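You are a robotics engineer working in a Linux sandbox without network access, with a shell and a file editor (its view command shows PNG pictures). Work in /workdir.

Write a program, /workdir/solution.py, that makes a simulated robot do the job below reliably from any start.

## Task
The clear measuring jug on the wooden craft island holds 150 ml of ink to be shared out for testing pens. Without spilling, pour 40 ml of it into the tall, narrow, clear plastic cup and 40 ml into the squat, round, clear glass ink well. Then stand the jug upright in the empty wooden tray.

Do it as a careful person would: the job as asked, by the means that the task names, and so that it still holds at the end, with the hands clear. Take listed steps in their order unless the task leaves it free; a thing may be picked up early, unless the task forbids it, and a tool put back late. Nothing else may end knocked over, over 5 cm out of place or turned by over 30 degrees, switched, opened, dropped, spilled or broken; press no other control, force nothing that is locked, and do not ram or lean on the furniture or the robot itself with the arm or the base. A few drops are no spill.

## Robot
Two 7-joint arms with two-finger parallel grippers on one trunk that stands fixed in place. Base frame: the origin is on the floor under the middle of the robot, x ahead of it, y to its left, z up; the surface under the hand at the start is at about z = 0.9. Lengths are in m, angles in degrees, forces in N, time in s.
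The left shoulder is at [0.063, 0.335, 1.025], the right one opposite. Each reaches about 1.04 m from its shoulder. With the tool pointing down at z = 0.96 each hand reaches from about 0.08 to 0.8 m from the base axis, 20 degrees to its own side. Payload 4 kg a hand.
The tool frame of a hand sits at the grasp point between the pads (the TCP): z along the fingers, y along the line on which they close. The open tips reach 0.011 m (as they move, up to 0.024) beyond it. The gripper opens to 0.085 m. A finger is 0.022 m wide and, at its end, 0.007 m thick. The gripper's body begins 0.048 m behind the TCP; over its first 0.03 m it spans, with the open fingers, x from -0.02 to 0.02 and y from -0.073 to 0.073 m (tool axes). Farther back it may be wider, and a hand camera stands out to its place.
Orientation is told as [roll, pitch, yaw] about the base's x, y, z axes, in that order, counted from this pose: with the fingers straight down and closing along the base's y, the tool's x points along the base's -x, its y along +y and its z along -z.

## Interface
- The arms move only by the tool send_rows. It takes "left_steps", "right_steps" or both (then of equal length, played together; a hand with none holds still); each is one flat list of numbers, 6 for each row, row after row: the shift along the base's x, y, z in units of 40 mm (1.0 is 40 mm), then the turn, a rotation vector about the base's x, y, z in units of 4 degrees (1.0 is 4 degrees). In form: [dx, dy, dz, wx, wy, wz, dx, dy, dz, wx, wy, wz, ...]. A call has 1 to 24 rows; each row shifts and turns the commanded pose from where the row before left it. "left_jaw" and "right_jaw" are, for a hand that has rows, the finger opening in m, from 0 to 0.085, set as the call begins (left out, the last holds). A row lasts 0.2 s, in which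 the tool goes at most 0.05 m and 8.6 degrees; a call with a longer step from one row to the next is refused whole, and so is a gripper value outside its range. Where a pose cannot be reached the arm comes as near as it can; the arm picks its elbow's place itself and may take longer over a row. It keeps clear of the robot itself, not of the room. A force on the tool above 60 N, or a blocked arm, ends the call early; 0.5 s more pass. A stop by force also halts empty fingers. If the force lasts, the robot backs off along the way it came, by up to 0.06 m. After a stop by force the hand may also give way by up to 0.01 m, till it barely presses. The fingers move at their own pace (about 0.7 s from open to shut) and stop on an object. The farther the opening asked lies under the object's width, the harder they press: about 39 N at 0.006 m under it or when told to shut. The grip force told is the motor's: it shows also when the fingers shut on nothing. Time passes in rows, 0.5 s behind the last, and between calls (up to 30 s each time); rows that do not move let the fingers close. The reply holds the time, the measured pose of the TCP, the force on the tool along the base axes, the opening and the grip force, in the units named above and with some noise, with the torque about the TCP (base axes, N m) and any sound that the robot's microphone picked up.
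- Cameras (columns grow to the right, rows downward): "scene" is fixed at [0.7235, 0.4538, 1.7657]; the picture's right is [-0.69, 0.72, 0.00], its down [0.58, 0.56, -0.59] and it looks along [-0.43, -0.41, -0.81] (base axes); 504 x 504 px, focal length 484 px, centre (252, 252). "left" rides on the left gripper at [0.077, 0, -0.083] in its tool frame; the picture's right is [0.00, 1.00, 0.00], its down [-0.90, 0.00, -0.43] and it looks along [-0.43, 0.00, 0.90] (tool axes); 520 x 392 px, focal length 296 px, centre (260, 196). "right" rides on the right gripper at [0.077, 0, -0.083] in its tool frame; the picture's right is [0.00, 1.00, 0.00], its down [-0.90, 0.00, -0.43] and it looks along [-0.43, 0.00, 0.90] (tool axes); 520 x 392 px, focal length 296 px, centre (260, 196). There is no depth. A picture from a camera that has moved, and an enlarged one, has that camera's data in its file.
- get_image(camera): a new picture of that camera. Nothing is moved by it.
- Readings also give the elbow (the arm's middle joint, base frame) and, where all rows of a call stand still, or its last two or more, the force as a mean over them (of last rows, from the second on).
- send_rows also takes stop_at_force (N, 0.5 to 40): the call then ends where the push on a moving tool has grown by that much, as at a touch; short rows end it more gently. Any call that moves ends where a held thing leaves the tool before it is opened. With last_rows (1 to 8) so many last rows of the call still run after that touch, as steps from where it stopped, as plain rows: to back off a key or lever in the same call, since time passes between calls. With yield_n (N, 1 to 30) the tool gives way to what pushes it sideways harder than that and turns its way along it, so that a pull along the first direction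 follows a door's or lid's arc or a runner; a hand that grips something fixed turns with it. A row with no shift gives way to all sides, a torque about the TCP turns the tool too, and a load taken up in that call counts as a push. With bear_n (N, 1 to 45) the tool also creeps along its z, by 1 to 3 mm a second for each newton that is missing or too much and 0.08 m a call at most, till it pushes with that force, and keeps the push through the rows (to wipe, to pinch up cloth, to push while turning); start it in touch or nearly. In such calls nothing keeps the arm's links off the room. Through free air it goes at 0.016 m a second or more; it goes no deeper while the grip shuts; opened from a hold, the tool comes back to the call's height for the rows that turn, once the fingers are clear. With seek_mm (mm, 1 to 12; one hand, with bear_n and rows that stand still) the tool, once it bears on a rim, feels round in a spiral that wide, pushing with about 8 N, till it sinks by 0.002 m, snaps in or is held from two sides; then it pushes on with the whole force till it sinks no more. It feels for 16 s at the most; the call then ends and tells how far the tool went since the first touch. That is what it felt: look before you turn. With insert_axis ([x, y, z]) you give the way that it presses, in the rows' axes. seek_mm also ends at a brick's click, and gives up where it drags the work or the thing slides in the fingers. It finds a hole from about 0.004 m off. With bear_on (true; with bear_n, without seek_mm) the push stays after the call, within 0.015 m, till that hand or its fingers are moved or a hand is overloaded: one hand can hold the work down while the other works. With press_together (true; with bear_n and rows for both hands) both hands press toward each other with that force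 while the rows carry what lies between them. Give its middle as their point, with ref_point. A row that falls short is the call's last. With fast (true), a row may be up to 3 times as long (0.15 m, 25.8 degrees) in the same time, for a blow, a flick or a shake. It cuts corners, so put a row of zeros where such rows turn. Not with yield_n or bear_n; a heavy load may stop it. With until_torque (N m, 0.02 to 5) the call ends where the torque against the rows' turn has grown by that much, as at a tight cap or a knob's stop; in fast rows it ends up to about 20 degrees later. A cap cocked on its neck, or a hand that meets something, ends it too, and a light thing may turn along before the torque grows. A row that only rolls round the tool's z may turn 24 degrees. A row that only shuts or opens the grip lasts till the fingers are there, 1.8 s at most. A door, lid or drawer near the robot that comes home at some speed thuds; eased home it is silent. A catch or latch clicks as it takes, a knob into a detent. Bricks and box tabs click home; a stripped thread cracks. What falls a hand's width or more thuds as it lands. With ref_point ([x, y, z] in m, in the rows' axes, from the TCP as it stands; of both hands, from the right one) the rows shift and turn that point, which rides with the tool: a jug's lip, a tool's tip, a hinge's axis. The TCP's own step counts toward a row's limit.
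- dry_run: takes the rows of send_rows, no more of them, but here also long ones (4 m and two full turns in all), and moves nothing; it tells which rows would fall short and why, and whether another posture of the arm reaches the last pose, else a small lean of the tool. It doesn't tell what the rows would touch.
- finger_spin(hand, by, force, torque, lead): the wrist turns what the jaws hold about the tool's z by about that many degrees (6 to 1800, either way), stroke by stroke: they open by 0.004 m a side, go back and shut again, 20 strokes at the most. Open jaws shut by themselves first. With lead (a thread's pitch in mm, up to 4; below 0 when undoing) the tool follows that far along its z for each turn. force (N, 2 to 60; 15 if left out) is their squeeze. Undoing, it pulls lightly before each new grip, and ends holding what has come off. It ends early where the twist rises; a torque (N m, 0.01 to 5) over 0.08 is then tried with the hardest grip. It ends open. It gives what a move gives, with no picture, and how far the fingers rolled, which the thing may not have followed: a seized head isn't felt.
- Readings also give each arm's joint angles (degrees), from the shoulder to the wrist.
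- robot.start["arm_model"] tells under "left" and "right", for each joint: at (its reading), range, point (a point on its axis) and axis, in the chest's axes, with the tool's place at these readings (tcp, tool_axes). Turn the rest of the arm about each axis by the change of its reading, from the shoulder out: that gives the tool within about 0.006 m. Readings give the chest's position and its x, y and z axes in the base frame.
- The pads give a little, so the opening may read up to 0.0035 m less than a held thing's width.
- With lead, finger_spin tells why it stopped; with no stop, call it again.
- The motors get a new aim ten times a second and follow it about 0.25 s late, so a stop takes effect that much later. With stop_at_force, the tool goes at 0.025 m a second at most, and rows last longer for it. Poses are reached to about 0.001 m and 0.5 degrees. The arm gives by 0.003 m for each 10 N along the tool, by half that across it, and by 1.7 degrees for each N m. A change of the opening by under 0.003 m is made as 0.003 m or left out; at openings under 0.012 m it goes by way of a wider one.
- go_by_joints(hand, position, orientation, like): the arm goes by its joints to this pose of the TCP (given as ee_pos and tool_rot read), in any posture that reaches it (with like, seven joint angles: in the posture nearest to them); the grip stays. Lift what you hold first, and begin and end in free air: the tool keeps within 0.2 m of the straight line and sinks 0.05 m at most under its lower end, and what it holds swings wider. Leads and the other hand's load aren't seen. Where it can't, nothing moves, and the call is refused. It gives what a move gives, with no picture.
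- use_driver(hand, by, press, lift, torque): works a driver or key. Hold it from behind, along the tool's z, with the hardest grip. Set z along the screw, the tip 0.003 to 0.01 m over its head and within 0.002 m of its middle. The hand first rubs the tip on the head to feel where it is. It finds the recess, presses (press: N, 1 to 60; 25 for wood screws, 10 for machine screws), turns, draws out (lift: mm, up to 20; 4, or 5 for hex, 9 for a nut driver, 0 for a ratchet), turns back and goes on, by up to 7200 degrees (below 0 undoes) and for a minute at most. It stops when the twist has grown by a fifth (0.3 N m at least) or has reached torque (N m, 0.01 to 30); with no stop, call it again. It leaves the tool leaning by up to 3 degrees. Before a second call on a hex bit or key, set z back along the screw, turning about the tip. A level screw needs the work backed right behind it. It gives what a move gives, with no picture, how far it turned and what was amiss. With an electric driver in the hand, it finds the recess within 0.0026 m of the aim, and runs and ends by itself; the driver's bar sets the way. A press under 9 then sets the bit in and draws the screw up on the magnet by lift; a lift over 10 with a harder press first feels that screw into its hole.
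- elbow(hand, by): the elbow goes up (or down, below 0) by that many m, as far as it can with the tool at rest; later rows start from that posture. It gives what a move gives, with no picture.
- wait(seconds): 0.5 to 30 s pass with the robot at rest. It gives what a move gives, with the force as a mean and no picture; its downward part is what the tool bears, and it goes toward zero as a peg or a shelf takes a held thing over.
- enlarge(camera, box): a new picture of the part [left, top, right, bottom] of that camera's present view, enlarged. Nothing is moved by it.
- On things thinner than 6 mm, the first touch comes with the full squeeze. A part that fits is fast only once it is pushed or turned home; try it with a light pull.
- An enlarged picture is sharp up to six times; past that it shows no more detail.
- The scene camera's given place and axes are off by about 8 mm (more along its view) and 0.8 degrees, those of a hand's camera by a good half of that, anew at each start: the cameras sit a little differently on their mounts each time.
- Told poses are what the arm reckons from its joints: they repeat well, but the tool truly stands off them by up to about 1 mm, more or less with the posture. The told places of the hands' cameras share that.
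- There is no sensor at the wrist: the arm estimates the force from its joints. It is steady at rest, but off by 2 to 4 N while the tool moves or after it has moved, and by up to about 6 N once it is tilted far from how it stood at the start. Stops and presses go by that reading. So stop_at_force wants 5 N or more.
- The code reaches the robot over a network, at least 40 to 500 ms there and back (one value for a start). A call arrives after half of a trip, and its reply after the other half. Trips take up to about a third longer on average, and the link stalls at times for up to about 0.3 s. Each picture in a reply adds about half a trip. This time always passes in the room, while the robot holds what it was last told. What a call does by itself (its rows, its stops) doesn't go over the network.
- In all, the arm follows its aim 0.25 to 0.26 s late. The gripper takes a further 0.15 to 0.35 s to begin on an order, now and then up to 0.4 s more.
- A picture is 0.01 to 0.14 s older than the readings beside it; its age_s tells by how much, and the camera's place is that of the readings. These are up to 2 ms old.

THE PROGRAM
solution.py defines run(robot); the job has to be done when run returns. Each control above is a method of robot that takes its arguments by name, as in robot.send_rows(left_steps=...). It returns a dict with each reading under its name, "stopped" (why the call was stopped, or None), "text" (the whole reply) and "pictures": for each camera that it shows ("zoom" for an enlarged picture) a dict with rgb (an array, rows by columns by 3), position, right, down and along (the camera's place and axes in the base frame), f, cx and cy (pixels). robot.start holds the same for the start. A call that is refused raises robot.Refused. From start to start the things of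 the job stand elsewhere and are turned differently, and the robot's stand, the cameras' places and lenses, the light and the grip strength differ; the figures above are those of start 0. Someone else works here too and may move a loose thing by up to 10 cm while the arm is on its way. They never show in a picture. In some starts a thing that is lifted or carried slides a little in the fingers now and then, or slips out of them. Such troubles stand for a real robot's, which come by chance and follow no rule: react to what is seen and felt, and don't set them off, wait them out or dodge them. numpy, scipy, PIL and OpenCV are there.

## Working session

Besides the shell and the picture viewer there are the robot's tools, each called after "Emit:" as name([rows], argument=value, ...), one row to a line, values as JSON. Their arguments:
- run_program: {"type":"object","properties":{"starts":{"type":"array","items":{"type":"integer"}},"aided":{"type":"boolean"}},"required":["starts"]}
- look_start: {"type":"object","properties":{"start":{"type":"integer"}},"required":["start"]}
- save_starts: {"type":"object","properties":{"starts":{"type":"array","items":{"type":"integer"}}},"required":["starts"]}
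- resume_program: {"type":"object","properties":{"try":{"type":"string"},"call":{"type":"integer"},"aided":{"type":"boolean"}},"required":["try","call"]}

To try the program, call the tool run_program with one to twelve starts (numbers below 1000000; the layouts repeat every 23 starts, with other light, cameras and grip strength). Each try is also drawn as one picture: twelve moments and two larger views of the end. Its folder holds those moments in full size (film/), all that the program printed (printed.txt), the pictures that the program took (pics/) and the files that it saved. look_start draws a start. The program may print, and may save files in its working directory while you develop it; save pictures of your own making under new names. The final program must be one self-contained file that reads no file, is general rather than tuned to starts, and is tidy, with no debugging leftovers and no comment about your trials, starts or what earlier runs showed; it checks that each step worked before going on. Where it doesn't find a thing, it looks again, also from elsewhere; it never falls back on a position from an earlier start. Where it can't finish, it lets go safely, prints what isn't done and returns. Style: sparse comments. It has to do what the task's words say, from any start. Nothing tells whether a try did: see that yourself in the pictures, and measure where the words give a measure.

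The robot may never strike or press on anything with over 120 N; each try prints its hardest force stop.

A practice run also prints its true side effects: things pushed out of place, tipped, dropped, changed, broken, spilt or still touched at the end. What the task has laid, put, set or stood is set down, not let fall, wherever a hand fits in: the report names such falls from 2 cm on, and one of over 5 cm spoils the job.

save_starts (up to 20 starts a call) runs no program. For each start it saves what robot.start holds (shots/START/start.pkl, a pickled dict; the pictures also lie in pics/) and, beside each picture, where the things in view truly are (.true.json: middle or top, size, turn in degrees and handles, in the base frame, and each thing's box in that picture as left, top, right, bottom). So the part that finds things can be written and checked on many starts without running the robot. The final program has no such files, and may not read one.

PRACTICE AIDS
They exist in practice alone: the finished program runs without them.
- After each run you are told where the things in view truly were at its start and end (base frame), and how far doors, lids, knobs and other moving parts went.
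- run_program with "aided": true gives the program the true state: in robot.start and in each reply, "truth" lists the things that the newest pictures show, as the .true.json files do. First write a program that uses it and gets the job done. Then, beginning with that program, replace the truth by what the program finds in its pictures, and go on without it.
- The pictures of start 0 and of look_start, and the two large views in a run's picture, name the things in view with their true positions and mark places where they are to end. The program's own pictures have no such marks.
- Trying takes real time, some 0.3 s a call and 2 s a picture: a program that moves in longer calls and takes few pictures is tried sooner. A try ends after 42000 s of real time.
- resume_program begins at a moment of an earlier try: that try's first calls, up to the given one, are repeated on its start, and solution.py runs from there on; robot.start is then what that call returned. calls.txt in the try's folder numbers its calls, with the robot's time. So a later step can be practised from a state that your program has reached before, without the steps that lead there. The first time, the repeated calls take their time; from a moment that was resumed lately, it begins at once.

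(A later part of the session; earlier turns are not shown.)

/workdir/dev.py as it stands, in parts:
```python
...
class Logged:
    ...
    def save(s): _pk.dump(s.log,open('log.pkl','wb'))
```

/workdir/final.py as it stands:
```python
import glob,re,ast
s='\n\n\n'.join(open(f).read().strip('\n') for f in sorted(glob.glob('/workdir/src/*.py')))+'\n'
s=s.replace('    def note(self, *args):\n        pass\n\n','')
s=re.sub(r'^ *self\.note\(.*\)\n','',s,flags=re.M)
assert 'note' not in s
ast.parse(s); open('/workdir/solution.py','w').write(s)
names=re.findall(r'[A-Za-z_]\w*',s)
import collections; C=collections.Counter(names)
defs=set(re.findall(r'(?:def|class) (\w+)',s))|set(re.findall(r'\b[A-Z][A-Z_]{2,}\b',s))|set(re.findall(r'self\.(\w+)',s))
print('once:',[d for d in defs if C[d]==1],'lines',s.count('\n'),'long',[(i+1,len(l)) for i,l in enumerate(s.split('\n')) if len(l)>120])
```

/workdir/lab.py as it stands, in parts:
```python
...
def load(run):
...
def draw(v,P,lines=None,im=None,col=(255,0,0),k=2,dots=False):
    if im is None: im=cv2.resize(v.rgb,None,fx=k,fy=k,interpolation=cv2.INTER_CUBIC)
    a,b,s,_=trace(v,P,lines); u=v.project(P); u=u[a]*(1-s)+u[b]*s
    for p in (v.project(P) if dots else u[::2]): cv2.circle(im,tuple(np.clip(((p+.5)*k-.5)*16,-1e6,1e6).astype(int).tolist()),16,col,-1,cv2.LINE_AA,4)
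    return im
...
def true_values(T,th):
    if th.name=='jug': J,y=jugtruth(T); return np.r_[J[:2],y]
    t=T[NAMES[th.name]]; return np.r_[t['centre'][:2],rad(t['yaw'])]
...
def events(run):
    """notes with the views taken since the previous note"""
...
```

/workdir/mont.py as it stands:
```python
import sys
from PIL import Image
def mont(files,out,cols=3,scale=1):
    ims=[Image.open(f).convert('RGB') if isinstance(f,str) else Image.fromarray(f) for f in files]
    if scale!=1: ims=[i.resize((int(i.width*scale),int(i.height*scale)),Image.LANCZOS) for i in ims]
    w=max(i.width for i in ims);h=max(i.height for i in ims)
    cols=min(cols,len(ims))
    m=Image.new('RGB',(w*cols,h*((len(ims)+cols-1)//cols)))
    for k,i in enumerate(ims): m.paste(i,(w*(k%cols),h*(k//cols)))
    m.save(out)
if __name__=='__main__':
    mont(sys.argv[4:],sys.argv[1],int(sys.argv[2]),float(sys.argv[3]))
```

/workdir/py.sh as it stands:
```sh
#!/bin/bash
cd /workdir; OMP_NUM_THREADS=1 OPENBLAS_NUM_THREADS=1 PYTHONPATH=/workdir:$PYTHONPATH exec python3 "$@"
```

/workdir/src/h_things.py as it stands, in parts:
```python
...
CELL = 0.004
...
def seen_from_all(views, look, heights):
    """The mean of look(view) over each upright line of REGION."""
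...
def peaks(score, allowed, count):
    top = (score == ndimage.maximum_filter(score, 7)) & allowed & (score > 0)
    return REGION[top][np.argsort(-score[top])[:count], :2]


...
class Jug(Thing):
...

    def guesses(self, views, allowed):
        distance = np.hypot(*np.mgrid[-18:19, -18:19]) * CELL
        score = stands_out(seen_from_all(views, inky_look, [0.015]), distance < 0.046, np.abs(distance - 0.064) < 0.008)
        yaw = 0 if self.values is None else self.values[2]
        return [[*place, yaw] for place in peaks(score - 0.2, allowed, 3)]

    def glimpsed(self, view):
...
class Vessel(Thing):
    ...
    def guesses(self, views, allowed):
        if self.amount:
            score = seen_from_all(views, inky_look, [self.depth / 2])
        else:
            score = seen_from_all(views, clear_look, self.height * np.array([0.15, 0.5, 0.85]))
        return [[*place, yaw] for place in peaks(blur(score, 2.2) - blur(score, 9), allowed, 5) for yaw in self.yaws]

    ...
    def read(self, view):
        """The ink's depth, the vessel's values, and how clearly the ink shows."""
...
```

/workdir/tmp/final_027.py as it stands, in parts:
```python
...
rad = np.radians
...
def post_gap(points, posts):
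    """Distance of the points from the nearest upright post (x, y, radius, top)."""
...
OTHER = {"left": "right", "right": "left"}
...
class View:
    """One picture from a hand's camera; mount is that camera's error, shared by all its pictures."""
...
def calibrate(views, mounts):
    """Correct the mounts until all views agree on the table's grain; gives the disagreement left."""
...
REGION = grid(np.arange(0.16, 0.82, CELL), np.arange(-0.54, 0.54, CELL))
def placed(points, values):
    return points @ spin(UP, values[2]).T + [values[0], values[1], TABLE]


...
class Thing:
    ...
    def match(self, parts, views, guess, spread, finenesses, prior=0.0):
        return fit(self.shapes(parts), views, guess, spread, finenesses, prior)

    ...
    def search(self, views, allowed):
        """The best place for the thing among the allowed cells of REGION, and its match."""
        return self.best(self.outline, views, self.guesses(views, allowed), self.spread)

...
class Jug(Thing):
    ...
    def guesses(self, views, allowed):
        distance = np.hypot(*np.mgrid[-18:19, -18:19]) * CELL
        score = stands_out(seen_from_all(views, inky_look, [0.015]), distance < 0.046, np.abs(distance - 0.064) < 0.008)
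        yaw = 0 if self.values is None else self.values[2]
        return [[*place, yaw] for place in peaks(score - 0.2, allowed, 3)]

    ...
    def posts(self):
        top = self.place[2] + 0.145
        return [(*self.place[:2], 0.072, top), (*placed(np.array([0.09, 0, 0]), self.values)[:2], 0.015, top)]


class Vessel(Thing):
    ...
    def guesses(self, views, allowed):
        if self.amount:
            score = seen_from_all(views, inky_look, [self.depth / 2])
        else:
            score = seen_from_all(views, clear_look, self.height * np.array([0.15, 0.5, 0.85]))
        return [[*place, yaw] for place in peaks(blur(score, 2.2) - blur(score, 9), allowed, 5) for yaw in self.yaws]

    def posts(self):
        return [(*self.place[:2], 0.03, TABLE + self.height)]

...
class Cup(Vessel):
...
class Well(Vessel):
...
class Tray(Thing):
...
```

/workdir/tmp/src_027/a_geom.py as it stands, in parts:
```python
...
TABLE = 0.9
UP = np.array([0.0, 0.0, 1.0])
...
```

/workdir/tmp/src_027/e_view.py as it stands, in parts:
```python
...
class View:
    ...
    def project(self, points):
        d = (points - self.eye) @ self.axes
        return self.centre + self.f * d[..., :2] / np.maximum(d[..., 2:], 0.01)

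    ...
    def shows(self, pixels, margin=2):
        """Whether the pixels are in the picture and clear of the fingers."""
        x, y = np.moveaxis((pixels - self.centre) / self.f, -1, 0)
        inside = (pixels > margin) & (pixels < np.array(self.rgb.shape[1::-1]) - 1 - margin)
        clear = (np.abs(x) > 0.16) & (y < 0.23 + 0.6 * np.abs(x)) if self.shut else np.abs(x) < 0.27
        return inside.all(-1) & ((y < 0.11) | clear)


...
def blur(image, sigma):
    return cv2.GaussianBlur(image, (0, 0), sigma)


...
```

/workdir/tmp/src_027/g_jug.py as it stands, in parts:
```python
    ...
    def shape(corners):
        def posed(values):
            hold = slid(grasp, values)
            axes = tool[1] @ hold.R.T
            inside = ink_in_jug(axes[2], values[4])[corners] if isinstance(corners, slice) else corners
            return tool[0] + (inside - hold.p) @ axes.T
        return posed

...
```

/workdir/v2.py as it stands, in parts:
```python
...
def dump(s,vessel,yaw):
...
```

```bash
cd /workdir
cat > tmp/pl.py <<'EOF'
from lab import *
import json,re
from PIL import Image
def pics(run):
    M={h:np.zeros(6) for h in OTHER}; V=[]; last=None
    for f in sorted(glob.glob(run+'/pics/*.json'),key=lambda f:(int(os.path.basename(f).split('_')[0]),f)):
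        if 'true' in f: continue
        c=os.path.basename(f)[:-5].split('_')[1]
        if c=='scene': continue
        p=json.load(open(f)); p['rgb']=np.array(Image.open(f[:-5]+'.png').convert('RGB'))
        h=last if c=='zoom' else c; last=h
        v=View(p,M[h]); v.hand=h; v.zoom=c=='zoom'; v.name=os.path.basename(f)[:-5]; V.append(v)
    return V,M
EOF
cat > tmp/w1.py <<'EOF'
import sys; sys.path.insert(0,'tmp')
from pl import *
V,M=pics('runs/028_start4010'); S=V[:8]; print([v.name for v in V])
print(calibrate(S,list(M.values())),M)
jug,cup,well,tray=Jug(),Cup(),Well(),Tray(); known=[]
for th in (jug,tray,well,cup):
    allowed=post_gap(REGION,[p for o in known for p in o.posts()] if isinstance(th,Vessel) else [])>.005
    G=th.guesses(S,allowed)
    for g in G:
        x,m=th.match(th.outline,S,g,th.spread,(.003,.0015)); print(th.name,np.array(g),x,round(m,3))
    th.values,m=th.search(S,allowed); print('->',th.values,m); known.append(th)
ims=[]
for v in S:
    im=draw(v,placed(cup.outside,cup.values),k=1,col=(255,0,0)); im=draw(v,placed(cup.outside,[.406,.109,rad(153)]),im=im,k=1,col=(0,255,0)); ims.append(im)
Image.fromarray(np.vstack([np.hstack(ims[i:i+3]+[0*ims[0]]*(i==6)) for i in (0,3,6)])).save('tmp/a.png')
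EOF
./py.sh tmp/w1.py
```

```text
['000_left', '000_right', '002_left', '005_right', '007_left', '010_right', '013_left', '016_right', '019_left', '020_zoom', '022_right', '024_zoom', '027_left', '028_zoom', '031_left', '033_right', '036_left', '039_left', '041_left', '055_left', '057_right', '060_left', '062_left', '063_zoom', '066_right', '067_zoom', '069_left', '070_zoom', '075_left', '077_left', '087_right', '088_zoom', '091_right', '093_right', '098_right', '101_right', '103_right', '106_right', '112_right', '115_right', '117_right', '122_right', '123_zoom', '125_left', '126_zoom', '129_zoom', '130_left', '131_zoom', '136_zoom', '137_left', '138_zoom', '142_zoom', '143_left', '144_zoom', '149_zoom', '154_right', '156_zoom', '158_left', '159_zoom', '162_zoom', '163_left', '164_zoom', '169_zoom', '170_left', '171_zoom', '175_zoom', '176_left', '177_zoom', '182_zoom', '188_right', '189_left', '190_left', '192_zoom', '200_right']
0.00038666319526972637 {'left': array([-0.002, -0.003, -0.002,  0.003, -0.003,  0.012]), 'right': array([ 0.001,  0.001, -0.002, -0.003, -0.002,  0.003])}
jug [0.504 0.268 0.   ] [ 0.506  0.268 -0.024] 0.413
-> [ 0.506  0.268 -0.028] 0.3965974532309019
tray [ 0.384 -0.092  2.793] [ 0.385 -0.097  2.79 ] 0.623
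-> [ 0.385 -0.097  2.79 ] 0.5979811145414382
ink well [0.404 0.108 0.   ] [0.408 0.109 4.41 ] 0.174
ink well [0.208 0.528 0.   ] [0.197 0.518 0.799] 0.237
ink well [0.204 0.36  0.   ] [0.196 0.374 1.607] 0.271
ink well [ 0.4   -0.352  0.   ] [ 0.417 -0.356  0.507] 0.123
ink well [0.816 0.296 0.   ] [0.829 0.3   0.336] 0.031
-> [0.196 0.373 1.755] 0.22743040093785583
cup [0.404 0.108 0.   ] [ 0.407  0.11  -0.368] 0.285
cup [0.404 0.108 0.8  ] [0.406 0.109 1.008] 0.337
cup [0.204 0.536 0.   ] [ 0.191  0.53  -0.195] 0.175
cup [0.204 0.536 0.8  ] [0.199 0.535 1.606] 0.116
cup [ 0.4   -0.348  0.   ] [ 0.41  -0.36  -0.028] 0.167
cup [ 0.4   -0.348  0.8  ] [ 0.416 -0.349  0.787] 0.127
cup [0.512 0.128 0.   ] [0.529 0.13  0.041] 0.227
cup [0.512 0.128 0.8  ] [0.525 0.131 0.917] 0.218
cup [0.816 0.292 0.   ] [0.824 0.296 0.052] 0.045
cup [0.816 0.292 0.8  ] [ 0.803  0.303 -0.355] -0.001
-> [0.406 0.108 1.069] 0.33782917453994427
```

```bash
cd /workdir && cat > tmp/w2.py <<'EOF'
import sys; sys.path.insert(0,'tmp')
from pl import *
V,M=pics('runs/028_start4010'); S=V[:8]; N={v.name:v for v in V}
calibrate(S,list(M.values()))
jug,cup,well,tray=Jug(),Cup(),Well(),Tray(); known=[]
W=[N[k] for k in ('031_left','033_right','036_left')]
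for th,S in ((jug,S),(tray,S),(well,W),(cup,S)):
    allowed=post_gap(REGION,[p for o in known for p in o.posts()] if isinstance(th,Vessel) else [])>.005
    G=th.guesses(S,allowed)
    for g in G:
        x,m=th.match(th.outline,S,g,th.spread,(.003,.0015)); print(th.name,np.array(g),x,round(m,3))
    th.values,m=th.search(S,allowed); print('->',th.values,m); known.append(th)
ims=[]
for k in '031_left 033_right 036_left 087_right 088_zoom 091_right 093_right 098_right 101_right 103_right 106_right 112_right'.split():
    v=N[k]; im=draw(v,placed(cup.outside,[.406,.109,rad(153)]),k=1,col=(0,255,0));im=draw(v,placed(well.outside,well.values),im=im,k=1,col=(255,0,0)); im=cv2.resize(im,(400,300)); cv2.putText(im,k,(2,14),0,.5,(255,255,0)); ims.append(im)
Image.fromarray(np.vstack([np.hstack(ims[i:i+4]) for i in (0,4,8)])).save('tmp/b.png')
EOF
./py.sh tmp/w2.py
```

```text
jug [0.504 0.268 0.   ] [ 0.506  0.268 -0.024] 0.413
-> [ 0.506  0.268 -0.028] 0.3965974532309019
tray [ 0.384 -0.092  2.793] [ 0.385 -0.097  2.79 ] 0.623
-> [ 0.385 -0.097  2.79 ] 0.5979811145414382
ink well [0.404 0.108 0.   ] [0.405 0.122 1.952] 0.157
ink well [0.512 0.12  0.   ] [0.526 0.126 1.208] 0.363
ink well [0.744 0.184 0.   ] [0.731 0.174 0.283] 0.076
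ink well [ 0.396 -0.392  0.   ] [ 0.413 -0.398  3.675] 0.117
ink well [ 0.24  -0.352  0.   ] [ 0.242 -0.337 -0.162] 0.022
-> [0.526 0.126 0.778] 0.35009894775891387
cup [0.404 0.108 0.   ] [ 0.407  0.11  -0.368] 0.285
cup [0.404 0.108 0.8  ] [0.406 0.109 1.008] 0.337
cup [0.204 0.536 0.   ] [ 0.191  0.53  -0.195] 0.175
cup [0.204 0.536 0.8  ] [0.199 0.535 1.606] 0.116
cup [0.204 0.38  0.   ] [ 0.188  0.387 -0.095] 0.348
cup [0.204 0.38  0.8  ] [0.195 0.375 0.184] 0.276
cup [ 0.4   -0.348  0.   ] [ 0.41  -0.36  -0.028] 0.167
cup [ 0.4   -0.348  0.8  ] [ 0.416 -0.349  0.787] 0.127
cup [0.816 0.292 0.   ] [0.824 0.296 0.052] 0.045
cup [0.816 0.292 0.8  ] [ 0.803  0.303 -0.355] -0.001
-> [ 0.188  0.387 -0.082] 0.34402167247472276
```

View /workdir/tmp/a.png

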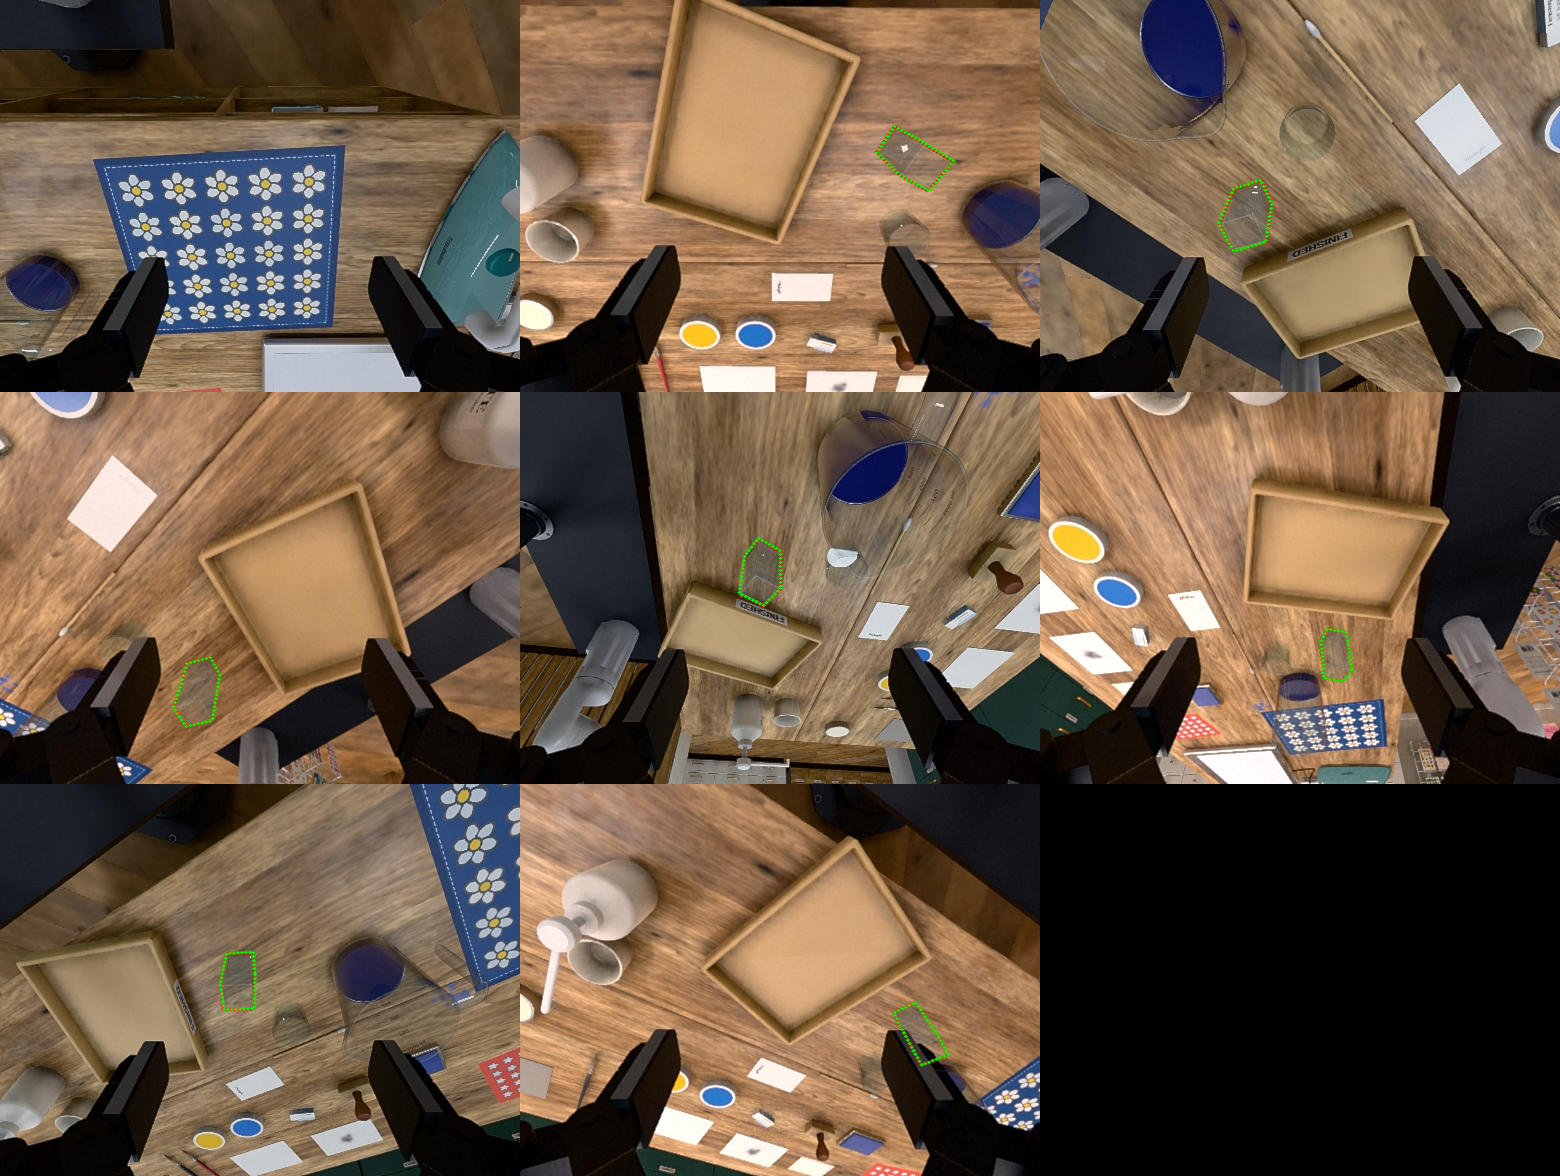

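```bash
cd /workdir && sed -n 1,60p mock.py; ls runs | sed 's/_start.*//' | sort | uniq -c; ls shots | wc -l; ls runs/027_start3001 runs/022_start1012 runs/018_start* | head -40; df -h . | tail -1
```

```text
from lab import *
import json,multiprocessing as mp,traceback,io,contextlib
def layout(s):
    T={}
    for c in ['scene','left','right']:
        for t in json.load(open(f'shots/{s}/pics/000_{c}.true.json'))['things']: T.setdefault(t['name'],t)
    return T,pickle.load(open(f'shots/{s}/start.pkl','rb'))
def where(): return '>'.join(f.name for f in traceback.extract_stack() if '/src/' in f.filename and f.name not in('work','step','rows','line'))
def measure_slide(v,g,t,s,a):
    j=CUR[0]
    if j.rng.random()<j.pslide:
        r=j.rng.normal(0,.12); j.log.append('~%.0f'%np.degrees(s[2]+r)); return np.array([s[0]+j.rng.normal(0,.004),0,s[2]+r,.04*np.sign(r)]),a,.2
    return s,a,.2
CUR=[None]
Jug.glimpsed=lambda s,v:True
import lab; lab.measure_slide=measure_slide
class Fake:
    class Refused(Exception): pass
    def __init__(s,st):
        s.start=st; s.arms={h:Arm(st,h) for h in OTHER}; s.q={h:rad(st[h+'_joint angles']) for h in OTHER}; s.w={h:.085 for h in OTHER}; s.t=0; s.warn=[]; s.job=None; s.narrow=0
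        s.aim={h:s.arms[h].forward(s.q[h])[:2] for h in OTHER}
    def reply(s,text='',stopped=None):
        r=dict(stopped=stopped,text=text,time_s=s.t)
        for h in OTHER:
            p,R,pts,_=s.arms[h].forward(s.q[h]); r[h+'_elbow']=pts[3]; r[h+'_ee_pos']=p; r[h+'_tool_rot']=Rotation.from_matrix(R@TOOL_ZERO).as_euler('xyz',degrees=True); r[h+'_joint angles']=np.degrees(s.q[h]); r[h+'_grip_width']=s.w[h]-s.narrow*(s.w[h]<.05)
        return r
    def clash(s,h,what):
        j=s.job; b=s.arms[h].balls(s.q[h]); o=OTHER[h]
        g=ball_gap(b,ARM_RADII,*j.body.solid(o,s.q[o])); 
        if g<0: s.warn.append('%s arm-arm %.3f'%(what,g))
        g=room_gap(b,j.true_posts(jug=what=='joints' and not j.hand))
        if g<-.003: s.warn.append('%s room %s %.3f'%(what,where(),g))
    def send_rows(s,**k):
        h='left' if 'left_steps' in k else 'right'; p,R=s.aim[h]; text=''; s.t+=1
        if h+'_jaw' in k: s.w[h]=max(k[h+'_jaw'],.022 if R[2,2]<-.9 else .01); s.narrow=0
        for r in np.reshape(k[h+'_steps'],(-1,6)):
            if np.linalg.norm(r[:3])*.04>.05 or np.linalg.norm(r[3:])*4>8.6: raise s.Refused('row too long')
            p=p+r[:3]*.04; R=Rotation.from_rotvec(r[3:]*rad(4)).as_matrix()@R; s.t+=.2
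            q,miss=s.arms[h].solve(s.q[h][None],p[None],R[None],4); s.q[h]=q[0]; s.clash(h,'rows')
            if miss[0]>.004: text='out of reach'
            j=s.job
            if j.hand==h:
                A=R@j.hold.R.T; skin=p+(JUG_SKIN-j.hold.p)@A.T
                if skin[:,2].min()<TABLE+j.floor_at(skin[:12].mean(0))+.0005 and k.get('stop_at_force'): s.aim[h]=p,R; return s.reply('','touch')
                g=post_gap(skin,j.true_posts(jug=False,tray=False)).min()
                if g<.002: s.warn.append('jug gap %.3f'%g)
        s.aim[h]=s.arms[h].forward(s.q[h])[:2] if text else (p,R)
        if text: s.warn.append('reach %s slack%.0f %.3f'%(where(),np.degrees(s.arms[h].slack(s.q[h])),-miss[0]))
        return s.reply(text)
    def go_by_joints(s,hand,position,orientation,like):
        q0=s.q[hand]; s.t+=1+np.abs(rad(like)-q0).max()/.8
        for q in np.linspace(q0,rad(like),8):
            s.q[hand]=q; s.clash(hand,'joints'); p=s.arms[hand].forward(q)[0]; s.ext=np.maximum(getattr(s,'ext',-9),[p[0],-p[0],abs(p[1]),p[2]])
        s.aim[hand]=s.arms[hand].forward(s.q[hand])[:2]; return s.reply()
    def wait(s,seconds): s.t+=seconds
    def elbow(s,hand,by):
        a=s.arms[hand]; q=s.q[hand]; p,R,pts,_=a.forward(q); goal=pts[3,2]+by; s.job.log.append('ELBOW%.2f'%pts[3,2])
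        for _ in range(60):
            z=a.forward(q)[2][3,2]
            if z>goal: break
      1 003
      1 004
      1 005
      1 006
      3 007
      8 008
      8 009
      8 010
     12 011
      8 012
     12 013
     12 014
     12 015
     12 016
      8 017
     12 018
      1 019
      3 020
      3 021
     12 022
      1 023
     12 024
      1 025
     12 026
     12 027
     12 028
23
runs/018_start261:
calls.txt
film
film.png
log.pkl
notes.txt
pics
printed.txt
solution.py

runs/018_start289:
calls.txt
film
film.png
log.pkl
notes.txt
pics
printed.txt
solution.py

runs/018_start290:
calls.txt
film
film.png
log.pkl
notes.txt
pics
printed.txt
solution.py

runs/018_start293:
calls.txt
film
film.png
log.pkl
notes.txt
pics
printed.txt
solution.py

/dev/vda        252G  9.7G   72G  12% /
```

```bash
cd /workdir && cat > tmp/w3.py <<'EOF'
import sys; sys.path.insert(0,'tmp')
from pl import *
import multiprocessing as mp
def layout(s):
    T={}
    for c in ['scene','left','right']:
        for t in json.load(open(f'shots/{s}/pics/000_{c}.true.json'))['things']: T.setdefault(t['name'],t)
    return T
def one(run):
    V,M=pics(run); S=V[:8]
    if len(S)<8 or any(v.zoom for v in S): return None
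    left=calibrate(S,list(M.values()))
    return run,M,left
if __name__=='__main__':
    runs=[r for k in '013 014 015 016 017 018 022 024 026 027 028'.split() for r in sorted(glob.glob('runs/%s_*'%k))]
    t=time.time()
    with mp.Pool(2) as P: R=[r for r in P.map(one,runs,1) if r]
    pickle.dump(R,open('tmp/surveys.pkl','wb')); print(len(runs),len(R),time.time()-t,np.sort([r[2] for r in R])[-8:]*1e3)
EOF
./py.sh tmp/w3.py; python3 - <<'EOF'
import json
for s in range(23):
    T={}
    for c in ['scene','left','right']:
        for t in json.load(open(f'/workdir/shots/{s}/pics/000_{c}.true.json'))['things']: T.setdefault(t['name'],t)
    print(s,[ (k[:5],T[k]['centre'][:2]) for k in ('measuring jug','pen cup','ink well','finished work tray') if k in T])
EOF
```

```text
128 128 355.8175091743469 [0.394 0.398 0.405 0.415 0.463 0.472 0.481 0.492]
0 [('measu', [0.447, 0.284]), ('pen c', [0.523, 0.05]), ('ink w', [0.325, 0.09]), ('finis', [0.369, -0.186])]
1 [('measu', [0.593, 0.257]), ('pen c', [0.387, 0.183]), ('ink w', [0.573, -0.069]), ('finis', [0.484, -0.22])]
2 [('measu', [0.491, 0.344]), ('pen c', [0.324, -0.164]), ('ink w', [0.377, 0.07]), ('finis', [0.48, -0.307])]
3 [('measu', [0.452, 0.29]), ('pen c', [0.424, 0.073]), ('ink w', [0.631, -0.134]), ('finis', [0.53, -0.34])]
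4 [('measu', [0.514, 0.24]), ('pen c', [0.36, 0.182]), ('ink w', [0.533, 0.078]), ('finis', [0.454, -0.15])]
5 [('measu', [0.571, 0.282]), ('pen c', [0.453, 0.078]), ('ink w', [0.45, -0.01]), ('finis', [0.544, -0.215])]
6 [('measu', [0.416, 0.281]), ('pen c', [0.535, 0.158]), ('ink w', [0.427, 0.127]), ('finis', [0.445, -0.083])]
7 [('measu', [0.517, 0.251]), ('pen c', [0.449, 0.044]), ('ink w', [0.597, 0.088]), ('finis', [0.528, -0.176])]
8 [('measu', [0.503, 0.285]), ('pen c', [0.406, 0.109]), ('ink w', [0.526, 0.129]), ('finis', [0.387, -0.098])]
9 [('measu', [0.587, 0.308]), ('pen c', [0.575, 0.015]), ('ink w', [0.572, 0.152]), ('finis', [0.543, -0.213])]
10 [('measu', [0.413, 0.205]), ('pen c', [0.486, -0.152]), ('ink w', [0.343, -0.081]), ('finis', [0.43, -0.305])]
11 [('measu', [0.449, 0.201]), ('pen c', [0.288, -0.033]), ('ink w', [0.453, -0.056]), ('finis', [0.465, -0.261])]
12 [('measu', [0.493, 0.234]), ('pen c', [0.586, 0.076]), ('ink w', [0.398, -0.036]), ('finis', [0.461, -0.275])]
13 [('measu', [0.537, 0.186]), ('pen c', [0.447, 0.054]), ('ink w', [0.576, -0.136]), ('finis', [0.521, -0.318])]
14 [('measu', [0.404, 0.3]), ('pen c', [0.493, 0.167]), ('ink w', [0.556, 0.042]), ('finis', [0.39, -0.149])]
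15 [('measu', [0.418, 0.211]), ('pen c', [0.477, 0.092]), ('ink w', [0.596, -0.061]), ('finis', [0.401, -0.236])]
16 [('measu', [0.492, 0.275]), ('pen c', [0.275, 0.001]), ('ink w', [0.368, 0.105]), ('finis', [0.369, -0.22])]
17 [('measu', [0.508, 0.142]), ('pen c', [0.48, -0.001]), ('ink w', [0.33, 0.121]), ('finis', [0.42, -0.22])]
18 [('measu', [0.446, 0.232]), ('pen c', [0.625, 0.18]), ('ink w', [0.377, -0.001]), ('finis', [0.554, -0.121])]
19 [('measu', [0.385, 0.212]), ('pen c', [0.331, 0.051]), ('ink w', [0.557, 0.066]), ('finis', [0.477, -0.17])]
20 [('measu', [0.399, 0.254]), ('pen c', [0.35, 0.045]), ('ink w', [0.435, 0.034]), ('finis', [0.415, -0.17])]
21 [('measu', [0.401, 0.13]), ('pen c', [0.569, 0.058]), ('ink w', [0.569, -0.067]), ('finis', [0.417, -0.285])]
22 [('measu', [0.472, 0.193]), ('pen c', [0.292, 0.084]), ('ink w', [0.455, 0.017]), ('finis', [0.418, -0.231])]
```

```bash
cd /workdir && cat > tmp/w4.py <<'EOF'
import sys; sys.path.insert(0,'tmp')
from pl import *
from w3 import layout
import multiprocessing as mp
def survey_views(run,M0):
    M={h:m.copy() for h,m in M0.items()}; V=[]
    for f in sorted(glob.glob(run+'/pics/*.json'),key=lambda f:(int(os.path.basename(f).split('_')[0]),f)):
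        c=os.path.basename(f)[:-5].split('_')[1]
        if 'true' in f or c=='scene': continue
        p=json.load(open(f)); p['rgb']=np.array(Image.open(f[:-5]+'.png').convert('RGB')); V.append(View(p,M[c]))
        if len(V)==8: return V
def one(item):
    run,M,_=item; S=survey_views(run,M); T=layout(int(run.split('start')[1])%23)
    jug,cup,well,tray=Jug(),Cup(),Well(),Tray(); out={}
    for th in (jug,tray): th.values=true_values(T,th)
    known=[jug,tray]
    for th in (well,cup):
        allowed=post_gap(REGION,[p for o in known for p in o.posts()])>.005
        score=seen_from_all(S,clear_look,th.height*np.array([.15,.5,.85])); score=blur(score,2.2)-blur(score,9)
        rows=[]; tv=true_values(T,th)
        for k,pl in enumerate(peaks(score,allowed,8)):
            x,m=max((th.match(th.outline,S,[*pl,y],th.spread,(.003,.0015)) for y in th.yaws),key=lambda i:i[1])
            n=sum(v.shows(v.project(np.r_[x[:2],TABLE+th.height/2])) for v in S)
            i,j=np.round((pl-REGION[0,0,:2])/CELL).astype(int)
            rows.append([k,*x[:2],m,n,score[i,j],np.linalg.norm(x[:2]-tv[:2])])
        out[th.name]=np.array(rows); th.values=tv; known.append(th)
    return run,out
if __name__=='__main__':
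    R=pickle.load(open('tmp/surveys.pkl','rb')); t=time.time()
    with mp.Pool(2) as P: O=P.map(one,R,1)
    pickle.dump(O,open('tmp/cands.pkl','wb')); print(time.time()-t)
EOF
timeout 570 ./py.sh tmp/w4.py
```

```text
139.9984724521637
```

```bash
cd /workdir; cat > tmp/w5.py <<'EOF'
from lab import *
O=pickle.load(open('tmp/cands.pkl','rb'))
for name,least in (('ink well',.3),('cup',.24)):
    print(name); TR=[];FA=[]
    for run,o in O:
        r=o[name]; t=r[r[:,6]<.008]; f=r[r[:,6]>=.008]; f5=f[f[:,0]<5]; t5=t[t[:,0]<5]
        tb=t[t[:,3].argmax()] if len(t) else None; fb=f5[f5[:,3].argmax()]
        if tb is not None: TR.append(tb)
        FA+=list(f)
        if tb is None or tb[0]>=3 or tb[3]-fb[3]<.06 or tb[3]<least: print(' ',run[5:],'true',None if tb is None else tb[[0,3,4,5]],'false',fb)
    TR=np.array(TR);FA=np.array(FA)
    print(' true n',np.bincount(TR[:,4].astype(int)),'match pct',np.percentile(TR[:,3],[0,5,50]))
    for n in range(9):
        m=FA[FA[:,4]==n]
        if len(m): print('  false n',n,len(m),np.sort(m[:,3])[-4:])
EOF
./py.sh tmp/w5.py
```

```text
ink well
  013_start238 true [6.    0.395 5.    0.343] false [ 2.     0.531 -0.359  0.239  3.     0.448  0.488]
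  014_start261 true [4.    0.383 4.    0.398] false [ 3.     0.53  -0.355  0.247  3.     0.431  0.484]
  018_start261 true [4.    0.379 4.    0.405] false [ 2.     0.448 -0.516  0.18   1.     0.467  0.65 ]
  024_start1043 true [3.    0.405 5.    0.405] false [ 2.     0.533 -0.36   0.229  3.     0.444  0.489]
  026_start2009 true [5.    0.401 5.    0.409] false [ 4.     0.532 -0.356  0.284  2.     0.413  0.485]
  028_start4010 true [5.    0.399 4.    0.398] false [2.    0.196 0.374 0.271 1.    0.479 0.411]
 true n [ 0  0  0  0  6  5 11 65 41] match pct [0.374 0.387 0.419]
  false n 0 17 [0.238 0.24  0.267 0.333]
  false n 1 300 [0.307 0.327 0.332 0.333]
  false n 2 160 [0.287 0.289 0.289 0.332]
  false n 3 153 [0.281 0.281 0.284 0.297]
  false n 4 77 [0.25  0.253 0.264 0.278]
  false n 5 38 [0.192 0.228 0.234 0.238]
  false n 6 46 [0.211 0.212 0.213 0.218]
  false n 7 67 [0.209 0.209 0.212 0.216]
  false n 8 28 [0.198 0.203 0.209 0.21 ]
cup
  028_start4010 true [0.    0.337 6.    0.546] false [2.    0.188 0.387 0.348 1.    0.432 0.353]
 true n [ 0  0  0  0 14 16 30 58 10] match pct [0.286 0.3   0.359]
  false n 0 49 [0.252 0.253 0.262 0.263]
  false n 1 422 [0.281 0.287 0.287 0.348]
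  false n 2 172 [0.255 0.255 0.257 0.273]
  false n 3 125 [0.215 0.218 0.231 0.232]
  false n 4 58 [0.192 0.197 0.198 0.199]
  false n 5 33 [0.169 0.169 0.17  0.171]
  false n 6 7 [0.078 0.081 0.086 0.098]
  false n 7 16 [0.075 0.086 0.087 0.097]
  false n 8 14 [0.059 0.062 0.064 0.077]
```

```bash
cd /workdir && cat ed.py && python3 - <<'EOF'
p='/workdir/src/h_things.py'
s=open(p).read()
old='''    def guesses(self, views, allowed):
        if self.amount:
            score = seen_from_all(views, inky_look, [self.depth / 2])
'''
new='''    def guesses(self, views, allowed):
        shown = sum(view.shows(view.project(REGION + 0.5 * self.height * UP)) for view in views)
        allowed = allowed & (shown >= min(3, len(views) - 1))  # from one side, many an edge looks like glass
        if self.amount:
            score = seen_from_all(views, inky_look, [self.depth / 2])
'''
assert s.count(old)==1
s=s.replace(old,new)
old2="for place in peaks(blur(score, 2.2) - blur(score, 9), allowed, 5) for yaw in self.yaws]"
assert s.count(old2)==1
s=s.replace(old2,old2.replace('allowed, 5','allowed, 6'))
open(p,'w').write(s)
EOF
cat > tmp/w6.py <<'EOF'
import sys; sys.path.insert(0,'tmp')
from pl import *
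from w3 import layout
from w4 import survey_views
import multiprocessing as mp
def one(item):
    run,M,_=item; S=survey_views(run,M); T=layout(int(run.split('start')[1])%23)
    jug,cup,well,tray=Jug(),Cup(),Well(),Tray(); out={}; known=[]
    for th in (jug,tray,well,cup):
        allowed=post_gap(REGION,[p for o in known for p in o.posts()] if isinstance(th,Vessel) else [])>.005
        tv=true_values(T,th); G=th.guesses(S,allowed)
        F=[th.match(th.outline,S,g,th.spread,(.003,.0015)) for g in G]
        false=max([m for x,m in F if np.linalg.norm(x[:2]-tv[:2])>.012],default=0)
        rank=min([k for k,(x,m) in enumerate(F) if np.linalg.norm(x[:2]-tv[:2])<=.012],default=99)//len(getattr(th,'yaws',[0]))
        x,m=th.search(S,allowed); out[th.name]=[np.linalg.norm(x[:2]-tv[:2]) if x is not None else 1,m,false,rank]
        th.values=x if th is not jug else np.r_[x[:2],tv[2]]; known.append(th)
    return run,out
if __name__=='__main__':
    R=pickle.load(open('tmp/surveys.pkl','rb')); t=time.time()
    with mp.Pool(2) as P: O=P.map(one,R,1)
    pickle.dump(O,open('tmp/cands2.pkl','wb')); print(time.time()-t)
    for th in (Jug(),Tray(),Well(),Cup()):
        A=np.array([o[th.name] for _,o in O]); print(th.name,'least',th.least,'err max mm',np.sort(A[:,0])[-3:]*1e3,'match min',np.sort(A[:,1])[:3],'false max',np.sort(A[:,2])[-3:],'margin',np.sort(A[:,1]-A[:,2])[:3],'ranks',np.bincount(A[:,3].astype(int))[:8])
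EOF
timeout 570 ./py.sh tmp/w6.py
```

```text
import os
def _f(f): return f if os.path.exists(f) else '/workdir/src/%s.py'%f
def sub(f,a,b,new):
    f=_f(f); s=open(f).read(); i=s.index(a); j=len(s) if b is None else s.index(b,i)
    open(f,'w').write(s[:i]+new+s[j:])
def rep(f,a,b):
    f=_f(f); s=open(f).read(); assert s.count(a)==1,(f,a,s.count(a)); open(f,'w').write(s.replace(a,b))
326.84434390068054
jug least 0.25 err max mm [6.056 6.646 7.317] match min [0.319 0.331 0.334] false max [0.233 0.236 0.249] margin [0.128 0.13  0.131] ranks [128]
tray least 0.3 err max mm [4.075 4.446 4.819] match min [0.462 0.474 0.49 ] false max [0. 0. 0.] margin [0.462 0.474 0.49 ] ranks [128]
ink well least 0.3 err max mm [2.862 3.384 4.063] match min [0.363 0.366 0.37 ] false max [0.283 0.284 0.287] margin [0.11  0.115 0.119] ranks [42 74 10  2]
cup least 0.24 err max mm [3.19  3.336 3.557] match min [0.274 0.282 0.284] false max [0.262 0.271 0.271] margin [0.063 0.079 0.089] ranks [127   1]
```

```bash
cd /workdir; cat devjob.py; cat tmp/vary_move.py; grep -h " find\| pick\| found" runs/026_*/notes.txt | head -60; cat runs/026_*/printed.txt | grep -i "anew"
```

```text
import os, traceback
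NAMES={'jug':'measuring jug','cup':'pen cup','ink well':'ink well','tray':'finished work tray'}
def _tv(T,th):
    t=T.get(NAMES[th.name])
    if t is None: return None
    y=rad(t['yaw']); c=np.array(t['centre'])-(.0135*heading(y) if th.name=='jug' else 0); return np.r_[c[:2],y]
def _err(x,T,th):
    tv=_tv(T,th)
    if x is None or tv is None: return '-'
    d=x-tv; per={'jug':360,'cup':90,'ink well':1e-9,'tray':180}[th.name]
    return '%.0f,%.0f,%.0f'%(d[0]*1000,d[1]*1000,(np.degrees(d[2])+per/2)%per-per/2)
def true_hold(T,tool):
    t=T['measuring jug']; c=np.array(t['centre']); h=np.array(t['handles'][0]); return c,h,t['tilt']
class Dev(Job):
    def truth(s):
        T={}
        for e in s.robot.log:
            for t in e[2].get('truth',[]): T[t['name']]=t
        return T
    def note(s,kind,*a):
        T=s.truth(); t=s.body.state['time_s']; r=s.robot
        rec=dict(hand=s.hand,hold=None if s.hold is None else (s.hold.p,s.hold.R),state=s.state,amount=s.jug.amount,mounts={h:m.copy() for h,m in s.mounts.items()},
                 values={th.name:th.values for th in s.things},bias=float(1e4*s.doser.belief@s.doser.heads/s.doser.belief.sum()),slide=s.slide,grasped=None if s.grasped is None else (s.grasped.p,s.grasped.R),vamount={th.name:th.amount for th in (s.cup,s.well)})
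        if kind in('search','confirm'): txt='%s %s m%.2f'%(a[0].name[-4:],_err(a[1],T,a[0]),a[2]); rec.update(name=a[0].name,x=a[1])
        elif kind=='hold':
            p,R=s.body.pose(s.hand); A=R@a[0].R.T; c=p+A@(np.array([.0135,0,.0725])-a[0].p); j=T.get('measuring jug')
            txt='y%.0f z%.0f r%.0f t%.1f m%.2f tilt %.1f'%(*a[1][:2]*1e3,*np.degrees(a[1][2:4]),a[2],np.degrees(np.arccos(A[2,2])))
            if j: txt+='/%d e%s%s'%(j['tilt'],((c-j['centre'])@A*1000).round().astype(int),((p+A@(np.array([.0935,0,.08])-a[0].p)-j['handles'][0])@A*1000).round().astype(int))
            txt+=' w%.1f'%(1000*s.body.state[s.hand+'_grip_width']); rec.update(new=(a[0].p,a[0].R),V=a[1],match=a[2])
        elif kind=='dose': txt='%.2f V%.0f +%.1f now %.1f b%.0f'%(np.degrees(a[1]),a[2],a[2]-s.jug.amount,a[0].amount,rec['bias']); rec.update(name=a[0].name,top=a[1],held=a[2],now=a[0].amount)
        elif kind=='leg': txt='%s %s r%d c%.1f'%(a[0].name[-4:],a[1],a[2].reach,a[2].cost)
        else: txt=' '.join(str(x.round(4) if hasattr(x,'round') else x)[:50] for x in a)
        r.log.append(('note:'+kind,rec,{})); s.out.write('%.0f %s %s\n'%(t,kind,txt)); s.out.flush()
def run(robot):
    r=Logged(robot); n=int(os.getcwd().split('start')[-1]); 
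    if 'vary' in globals(): vary(n)
    j=Dev(r); j.out=open('notes.txt','w')
    try:
        try: j.work()
        except (Failed,robot.Refused) as e: print('STOPPED',e); j.out.write(traceback.format_exc())
        j.leave(); print('left',[g.name for g in j.goals],round(j.cup.amount,1),round(j.well.amount,1))
    except Exception: print(traceback.format_exc().strip().split("\n")[-1][-150:]); j.out.write(traceback.format_exc())
    finally: print(j.body.state['time_s']); r.save()
def vary(n):
    which={2001:'jug',2002:'jug',2003:'jug',2004:'jug',2005:'cup',2006:'cup',2007:'ink well',2008:'ink well',2009:'tray',2010:'tray'}.get(n); rng=np.random.default_rng(n); done=[]
    def shift(s,t):
        done.append(1); old=t.values
        for _ in range(500):
            t.values=old+np.r_[rng.uniform(.05,.1)*heading(rng.uniform(0,6.3))[:2],rng.normal(0,.1)]
            if .3<t.values[0]<.64 and min(post_gap(np.array([x,y,TABLE]),s.posts(but=[t]))-r for x,y,r,_ in t.posts())>.012: break
        t.found=t.values; print('shift',t.name,(t.values-old).round(3))
    step0=Job.step
    def step(s):
        if which and not done:
            t=[t for t in s.things if t.name==which][0]
            if t is not s.jug or s.jug.faced: shift(s,t)
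        step0(s)
    Dev.step=step
    swing0=Body.swing; take0=Job.take
    def take(s,hand,leg,thickness):
        line0=s.body.line
        def line(*a,**k):
            s.body.line=line0; s.look(hand); s.note('above',hand,thickness); return line0(*a,**k)
        s.body.line=line
        try: take0(s,hand,leg,thickness)
        finally: s.body.line=line0
    Dev.take=take
Planning anew: the ink well cannot be watched there.
Planning anew: the jug has slid in the fingers.
Planning anew: the jug is 0.070 m from where it was.
Planning anew: the jug has slid in the fingers.
Planning anew: the jug has slid in the fingers.
Planning anew: the way to the jug was not free.
Planning anew: the jug is 0.059 m from where it was.
Planning anew: the jug is 0.065 m from where it was.
Planning anew: the jug is 0.081 m from where it was.
Planning anew: the cup is 0.075 m from where it was.
Planning anew: the jug has slid in the fingers.
Planning anew: the way to the jug was not free.
Planning anew: the cup is 0.094 m from where it was.
Planning anew: the jug is 0.014 m from where it was.
Planning anew: the jug is 0.014 m from where it was.
Planning anew: the jug is 0.014 m from where it was.
Planning anew: the jug is 0.014 m from where it was.
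Planning anew: the jug is 0.013 m from where it was.
Planning anew: the jug is 0.014 m from where it was.
Planning anew: the jug is 0.014 m from where it was.
Planning anew: the jug is 0.014 m from where it was.
Planning anew: the jug is 0.014 m from where it was.
Planning anew: the jug is 0.013 m from where it was.
Planning anew: the jug is 0.013 m from where it was.
Planning anew: the jug is 0.013 m from where it was.
Planning anew: the jug is 0.014 m from where it was.
Planning anew: the jug is 0.013 m from where it was.
Planning anew: the jug is 0.014 m from where it was.
Planning anew: the jug is 0.014 m from where it was.
Planning anew: the jug is 0.013 m from where it was.
Planning anew: the jug is 0.013 m from where it was.
Planning anew: the jug is 0.014 m from where it was.
Planning anew: the jug is 0.013 m from where it was.
Planning anew: the jug is 0.013 m from where it was.
Planning anew: the jug is 0.013 m from where it was.
Planning anew: the jug is 0.013 m from where it was.
Planning anew: the jug is 0.014 m from where it was.
Planning anew: the jug is 0.014 m from where it was.
Planning anew: the jug is 0.014 m from where it was.
Planning anew: the ink well is 0.088 m from where it was.
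Planning anew: the jug is 0.002 m from where it was.
Planning anew: the ink well is 0.054 m from where it was.
Planning anew: the tray is 0.059 m from where it was.
Planning anew: the tray is 0.064 m from where it was.
```

```bash
cd /workdir && cat > tmp/w7.py <<'EOF'
import sys; sys.path.insert(0,'tmp')
from pl import *
for run in sorted(sum((glob.glob('runs/%s_*'%k) for k in ('018','024','026','027')),[])):
    if not os.path.exists(run+'/log.pkl'): continue
    E=events(run); seen=set()
    for i,e in enumerate(E):
        if e.kind=='search' and e.name in('cup','ink well'):
            if e.name in seen or len(e.views)==3:
                V=[v for v in e.views if not v.zoom][-3:]
                if not V: continue
                for v in V: v.mount=e.mounts[v.hand]
                th={'cup':Cup,'ink well':Well}[e.name](); th.amount=e.vamount[e.name]
                if th.amount: th.depth=th.amount*1e-6/(th.area*th.bore**2)
                old=e.values[e.name]; allowed=np.ones(REGION.shape[:2],bool) if old is None else np.linalg.norm(REGION[...,:2]-old[:2],axis=2)<.17
                x,m=th.search(V,allowed); n=sum(v.shows(v.project(np.r_[e.x[:2],TABLE+th.height/2])) for v in V)
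                print(run[5:],e.name,'views',len(V),'shown',n,'ml %.0f'%th.amount,'then',e.x[:2],'now',x[:2],'%.2f'%m)
            seen.add(e.name)
V,M=pics('runs/028_start4010'); calibrate(V[:8],list(M.values())); N={v.name:v for v in V}
W=[N[k] for k in '091_right 093_right 098_right 101_right 103_right 106_right 112_right 115_right 117_right'.split()]
for n in (3,6,9): print(n,Cup().search(W[:n],np.ones(REGION.shape[:2],bool)))
print(Well().search([N[k] for k in ('031_left','033_right','036_left')],np.ones(REGION.shape[:2],bool)))
EOF
timeout 570 ./py.sh tmp/w7.py
```

```text
018_start289 cup views 3 shown 3 ml 0 then [0.447 0.064] now [0.447 0.064] 0.15
018_start289 cup views 3 shown 3 ml 0 then [0.447 0.054] now [0.447 0.054] 0.18
018_start289 cup views 3 shown 3 ml 0 then [0.448 0.053] now [0.448 0.053] 0.17
018_start289 cup views 3 shown 3 ml 0 then [0.446 0.055] now [0.446 0.055] 0.24
018_start289 ink well views 3 shown 3 ml 0 then [ 0.575 -0.135] now [ 0.575 -0.135] 0.34
026_start2005 cup views 3 shown 3 ml 0 then [0.359 0.182] now [0.359 0.182] 0.36
026_start2006 cup views 3 shown 2 ml 0 then [0.453 0.079] now [0.453 0.079] 0.30
026_start2007 ink well views 3 shown 3 ml 0 then [0.428 0.124] now [0.428 0.124] 0.19
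026_start2007 ink well views 3 shown 3 ml 0 then [0.427 0.124] now [0.427 0.123] 0.38
026_start2008 ink well views 3 shown 3 ml 0 then [0.597 0.088] now [0.597 0.088] 0.30
026_start2008 ink well views 2 shown 2 ml 0 then [0.597 0.086] now [0.597 0.085] 0.38
026_start2009 ink well views 3 shown 2 ml 0 then [0.526 0.128] now [0.526 0.128] 0.35
027_start2996 cup views 3 shown 3 ml 0 then [0.535 0.16 ] now [0.535 0.16 ] 0.26
027_start3000 cup views 3 shown 3 ml 0 then [ 0.485 -0.151] now [ 0.485 -0.151] 0.23
3 (array([0.4  , 0.108, 1.103]), np.float64(0.3047282998996344))
6 (array([ 0.586,  0.391, -0.027]), np.float64(0.1344907448454937))
9 (array([0.406, 0.106, 1.073]), np.float64(0.3169325047077177))
(array([0.526, 0.126, 0.778]), np.float64(0.35009894775891387))
```

```bash
cd /workdir && python3 final.py && cp solution.py tmp/final_029.py && rm -rf tmp/src_029 && cp -r src tmp/src_029 && diff tmp/final_027.py solution.py
```

```text
once: ['BORDER_REPLICATE', 'RGB', 'TM_CCOEFF_NORMED', '__getitem__', 'INTER_LINEAR'] lines 1666 long []
1046a1047,1048
>         shown = sum(view.shows(view.project(REGION + 0.5 * self.height * UP)) for view in views)
>         allowed = allowed & (shown >= min(3, len(views) - 1))  # from one side, many an edge looks like glass
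1051c1053
<         return [[*place, yaw] for place in peaks(blur(score, 2.2) - blur(score, 9), allowed, 5) for yaw in self.yaws]
---
>         return [[*place, yaw] for place in peaks(blur(score, 2.2) - blur(score, 9), allowed, 6) for yaw in self.yaws]
```

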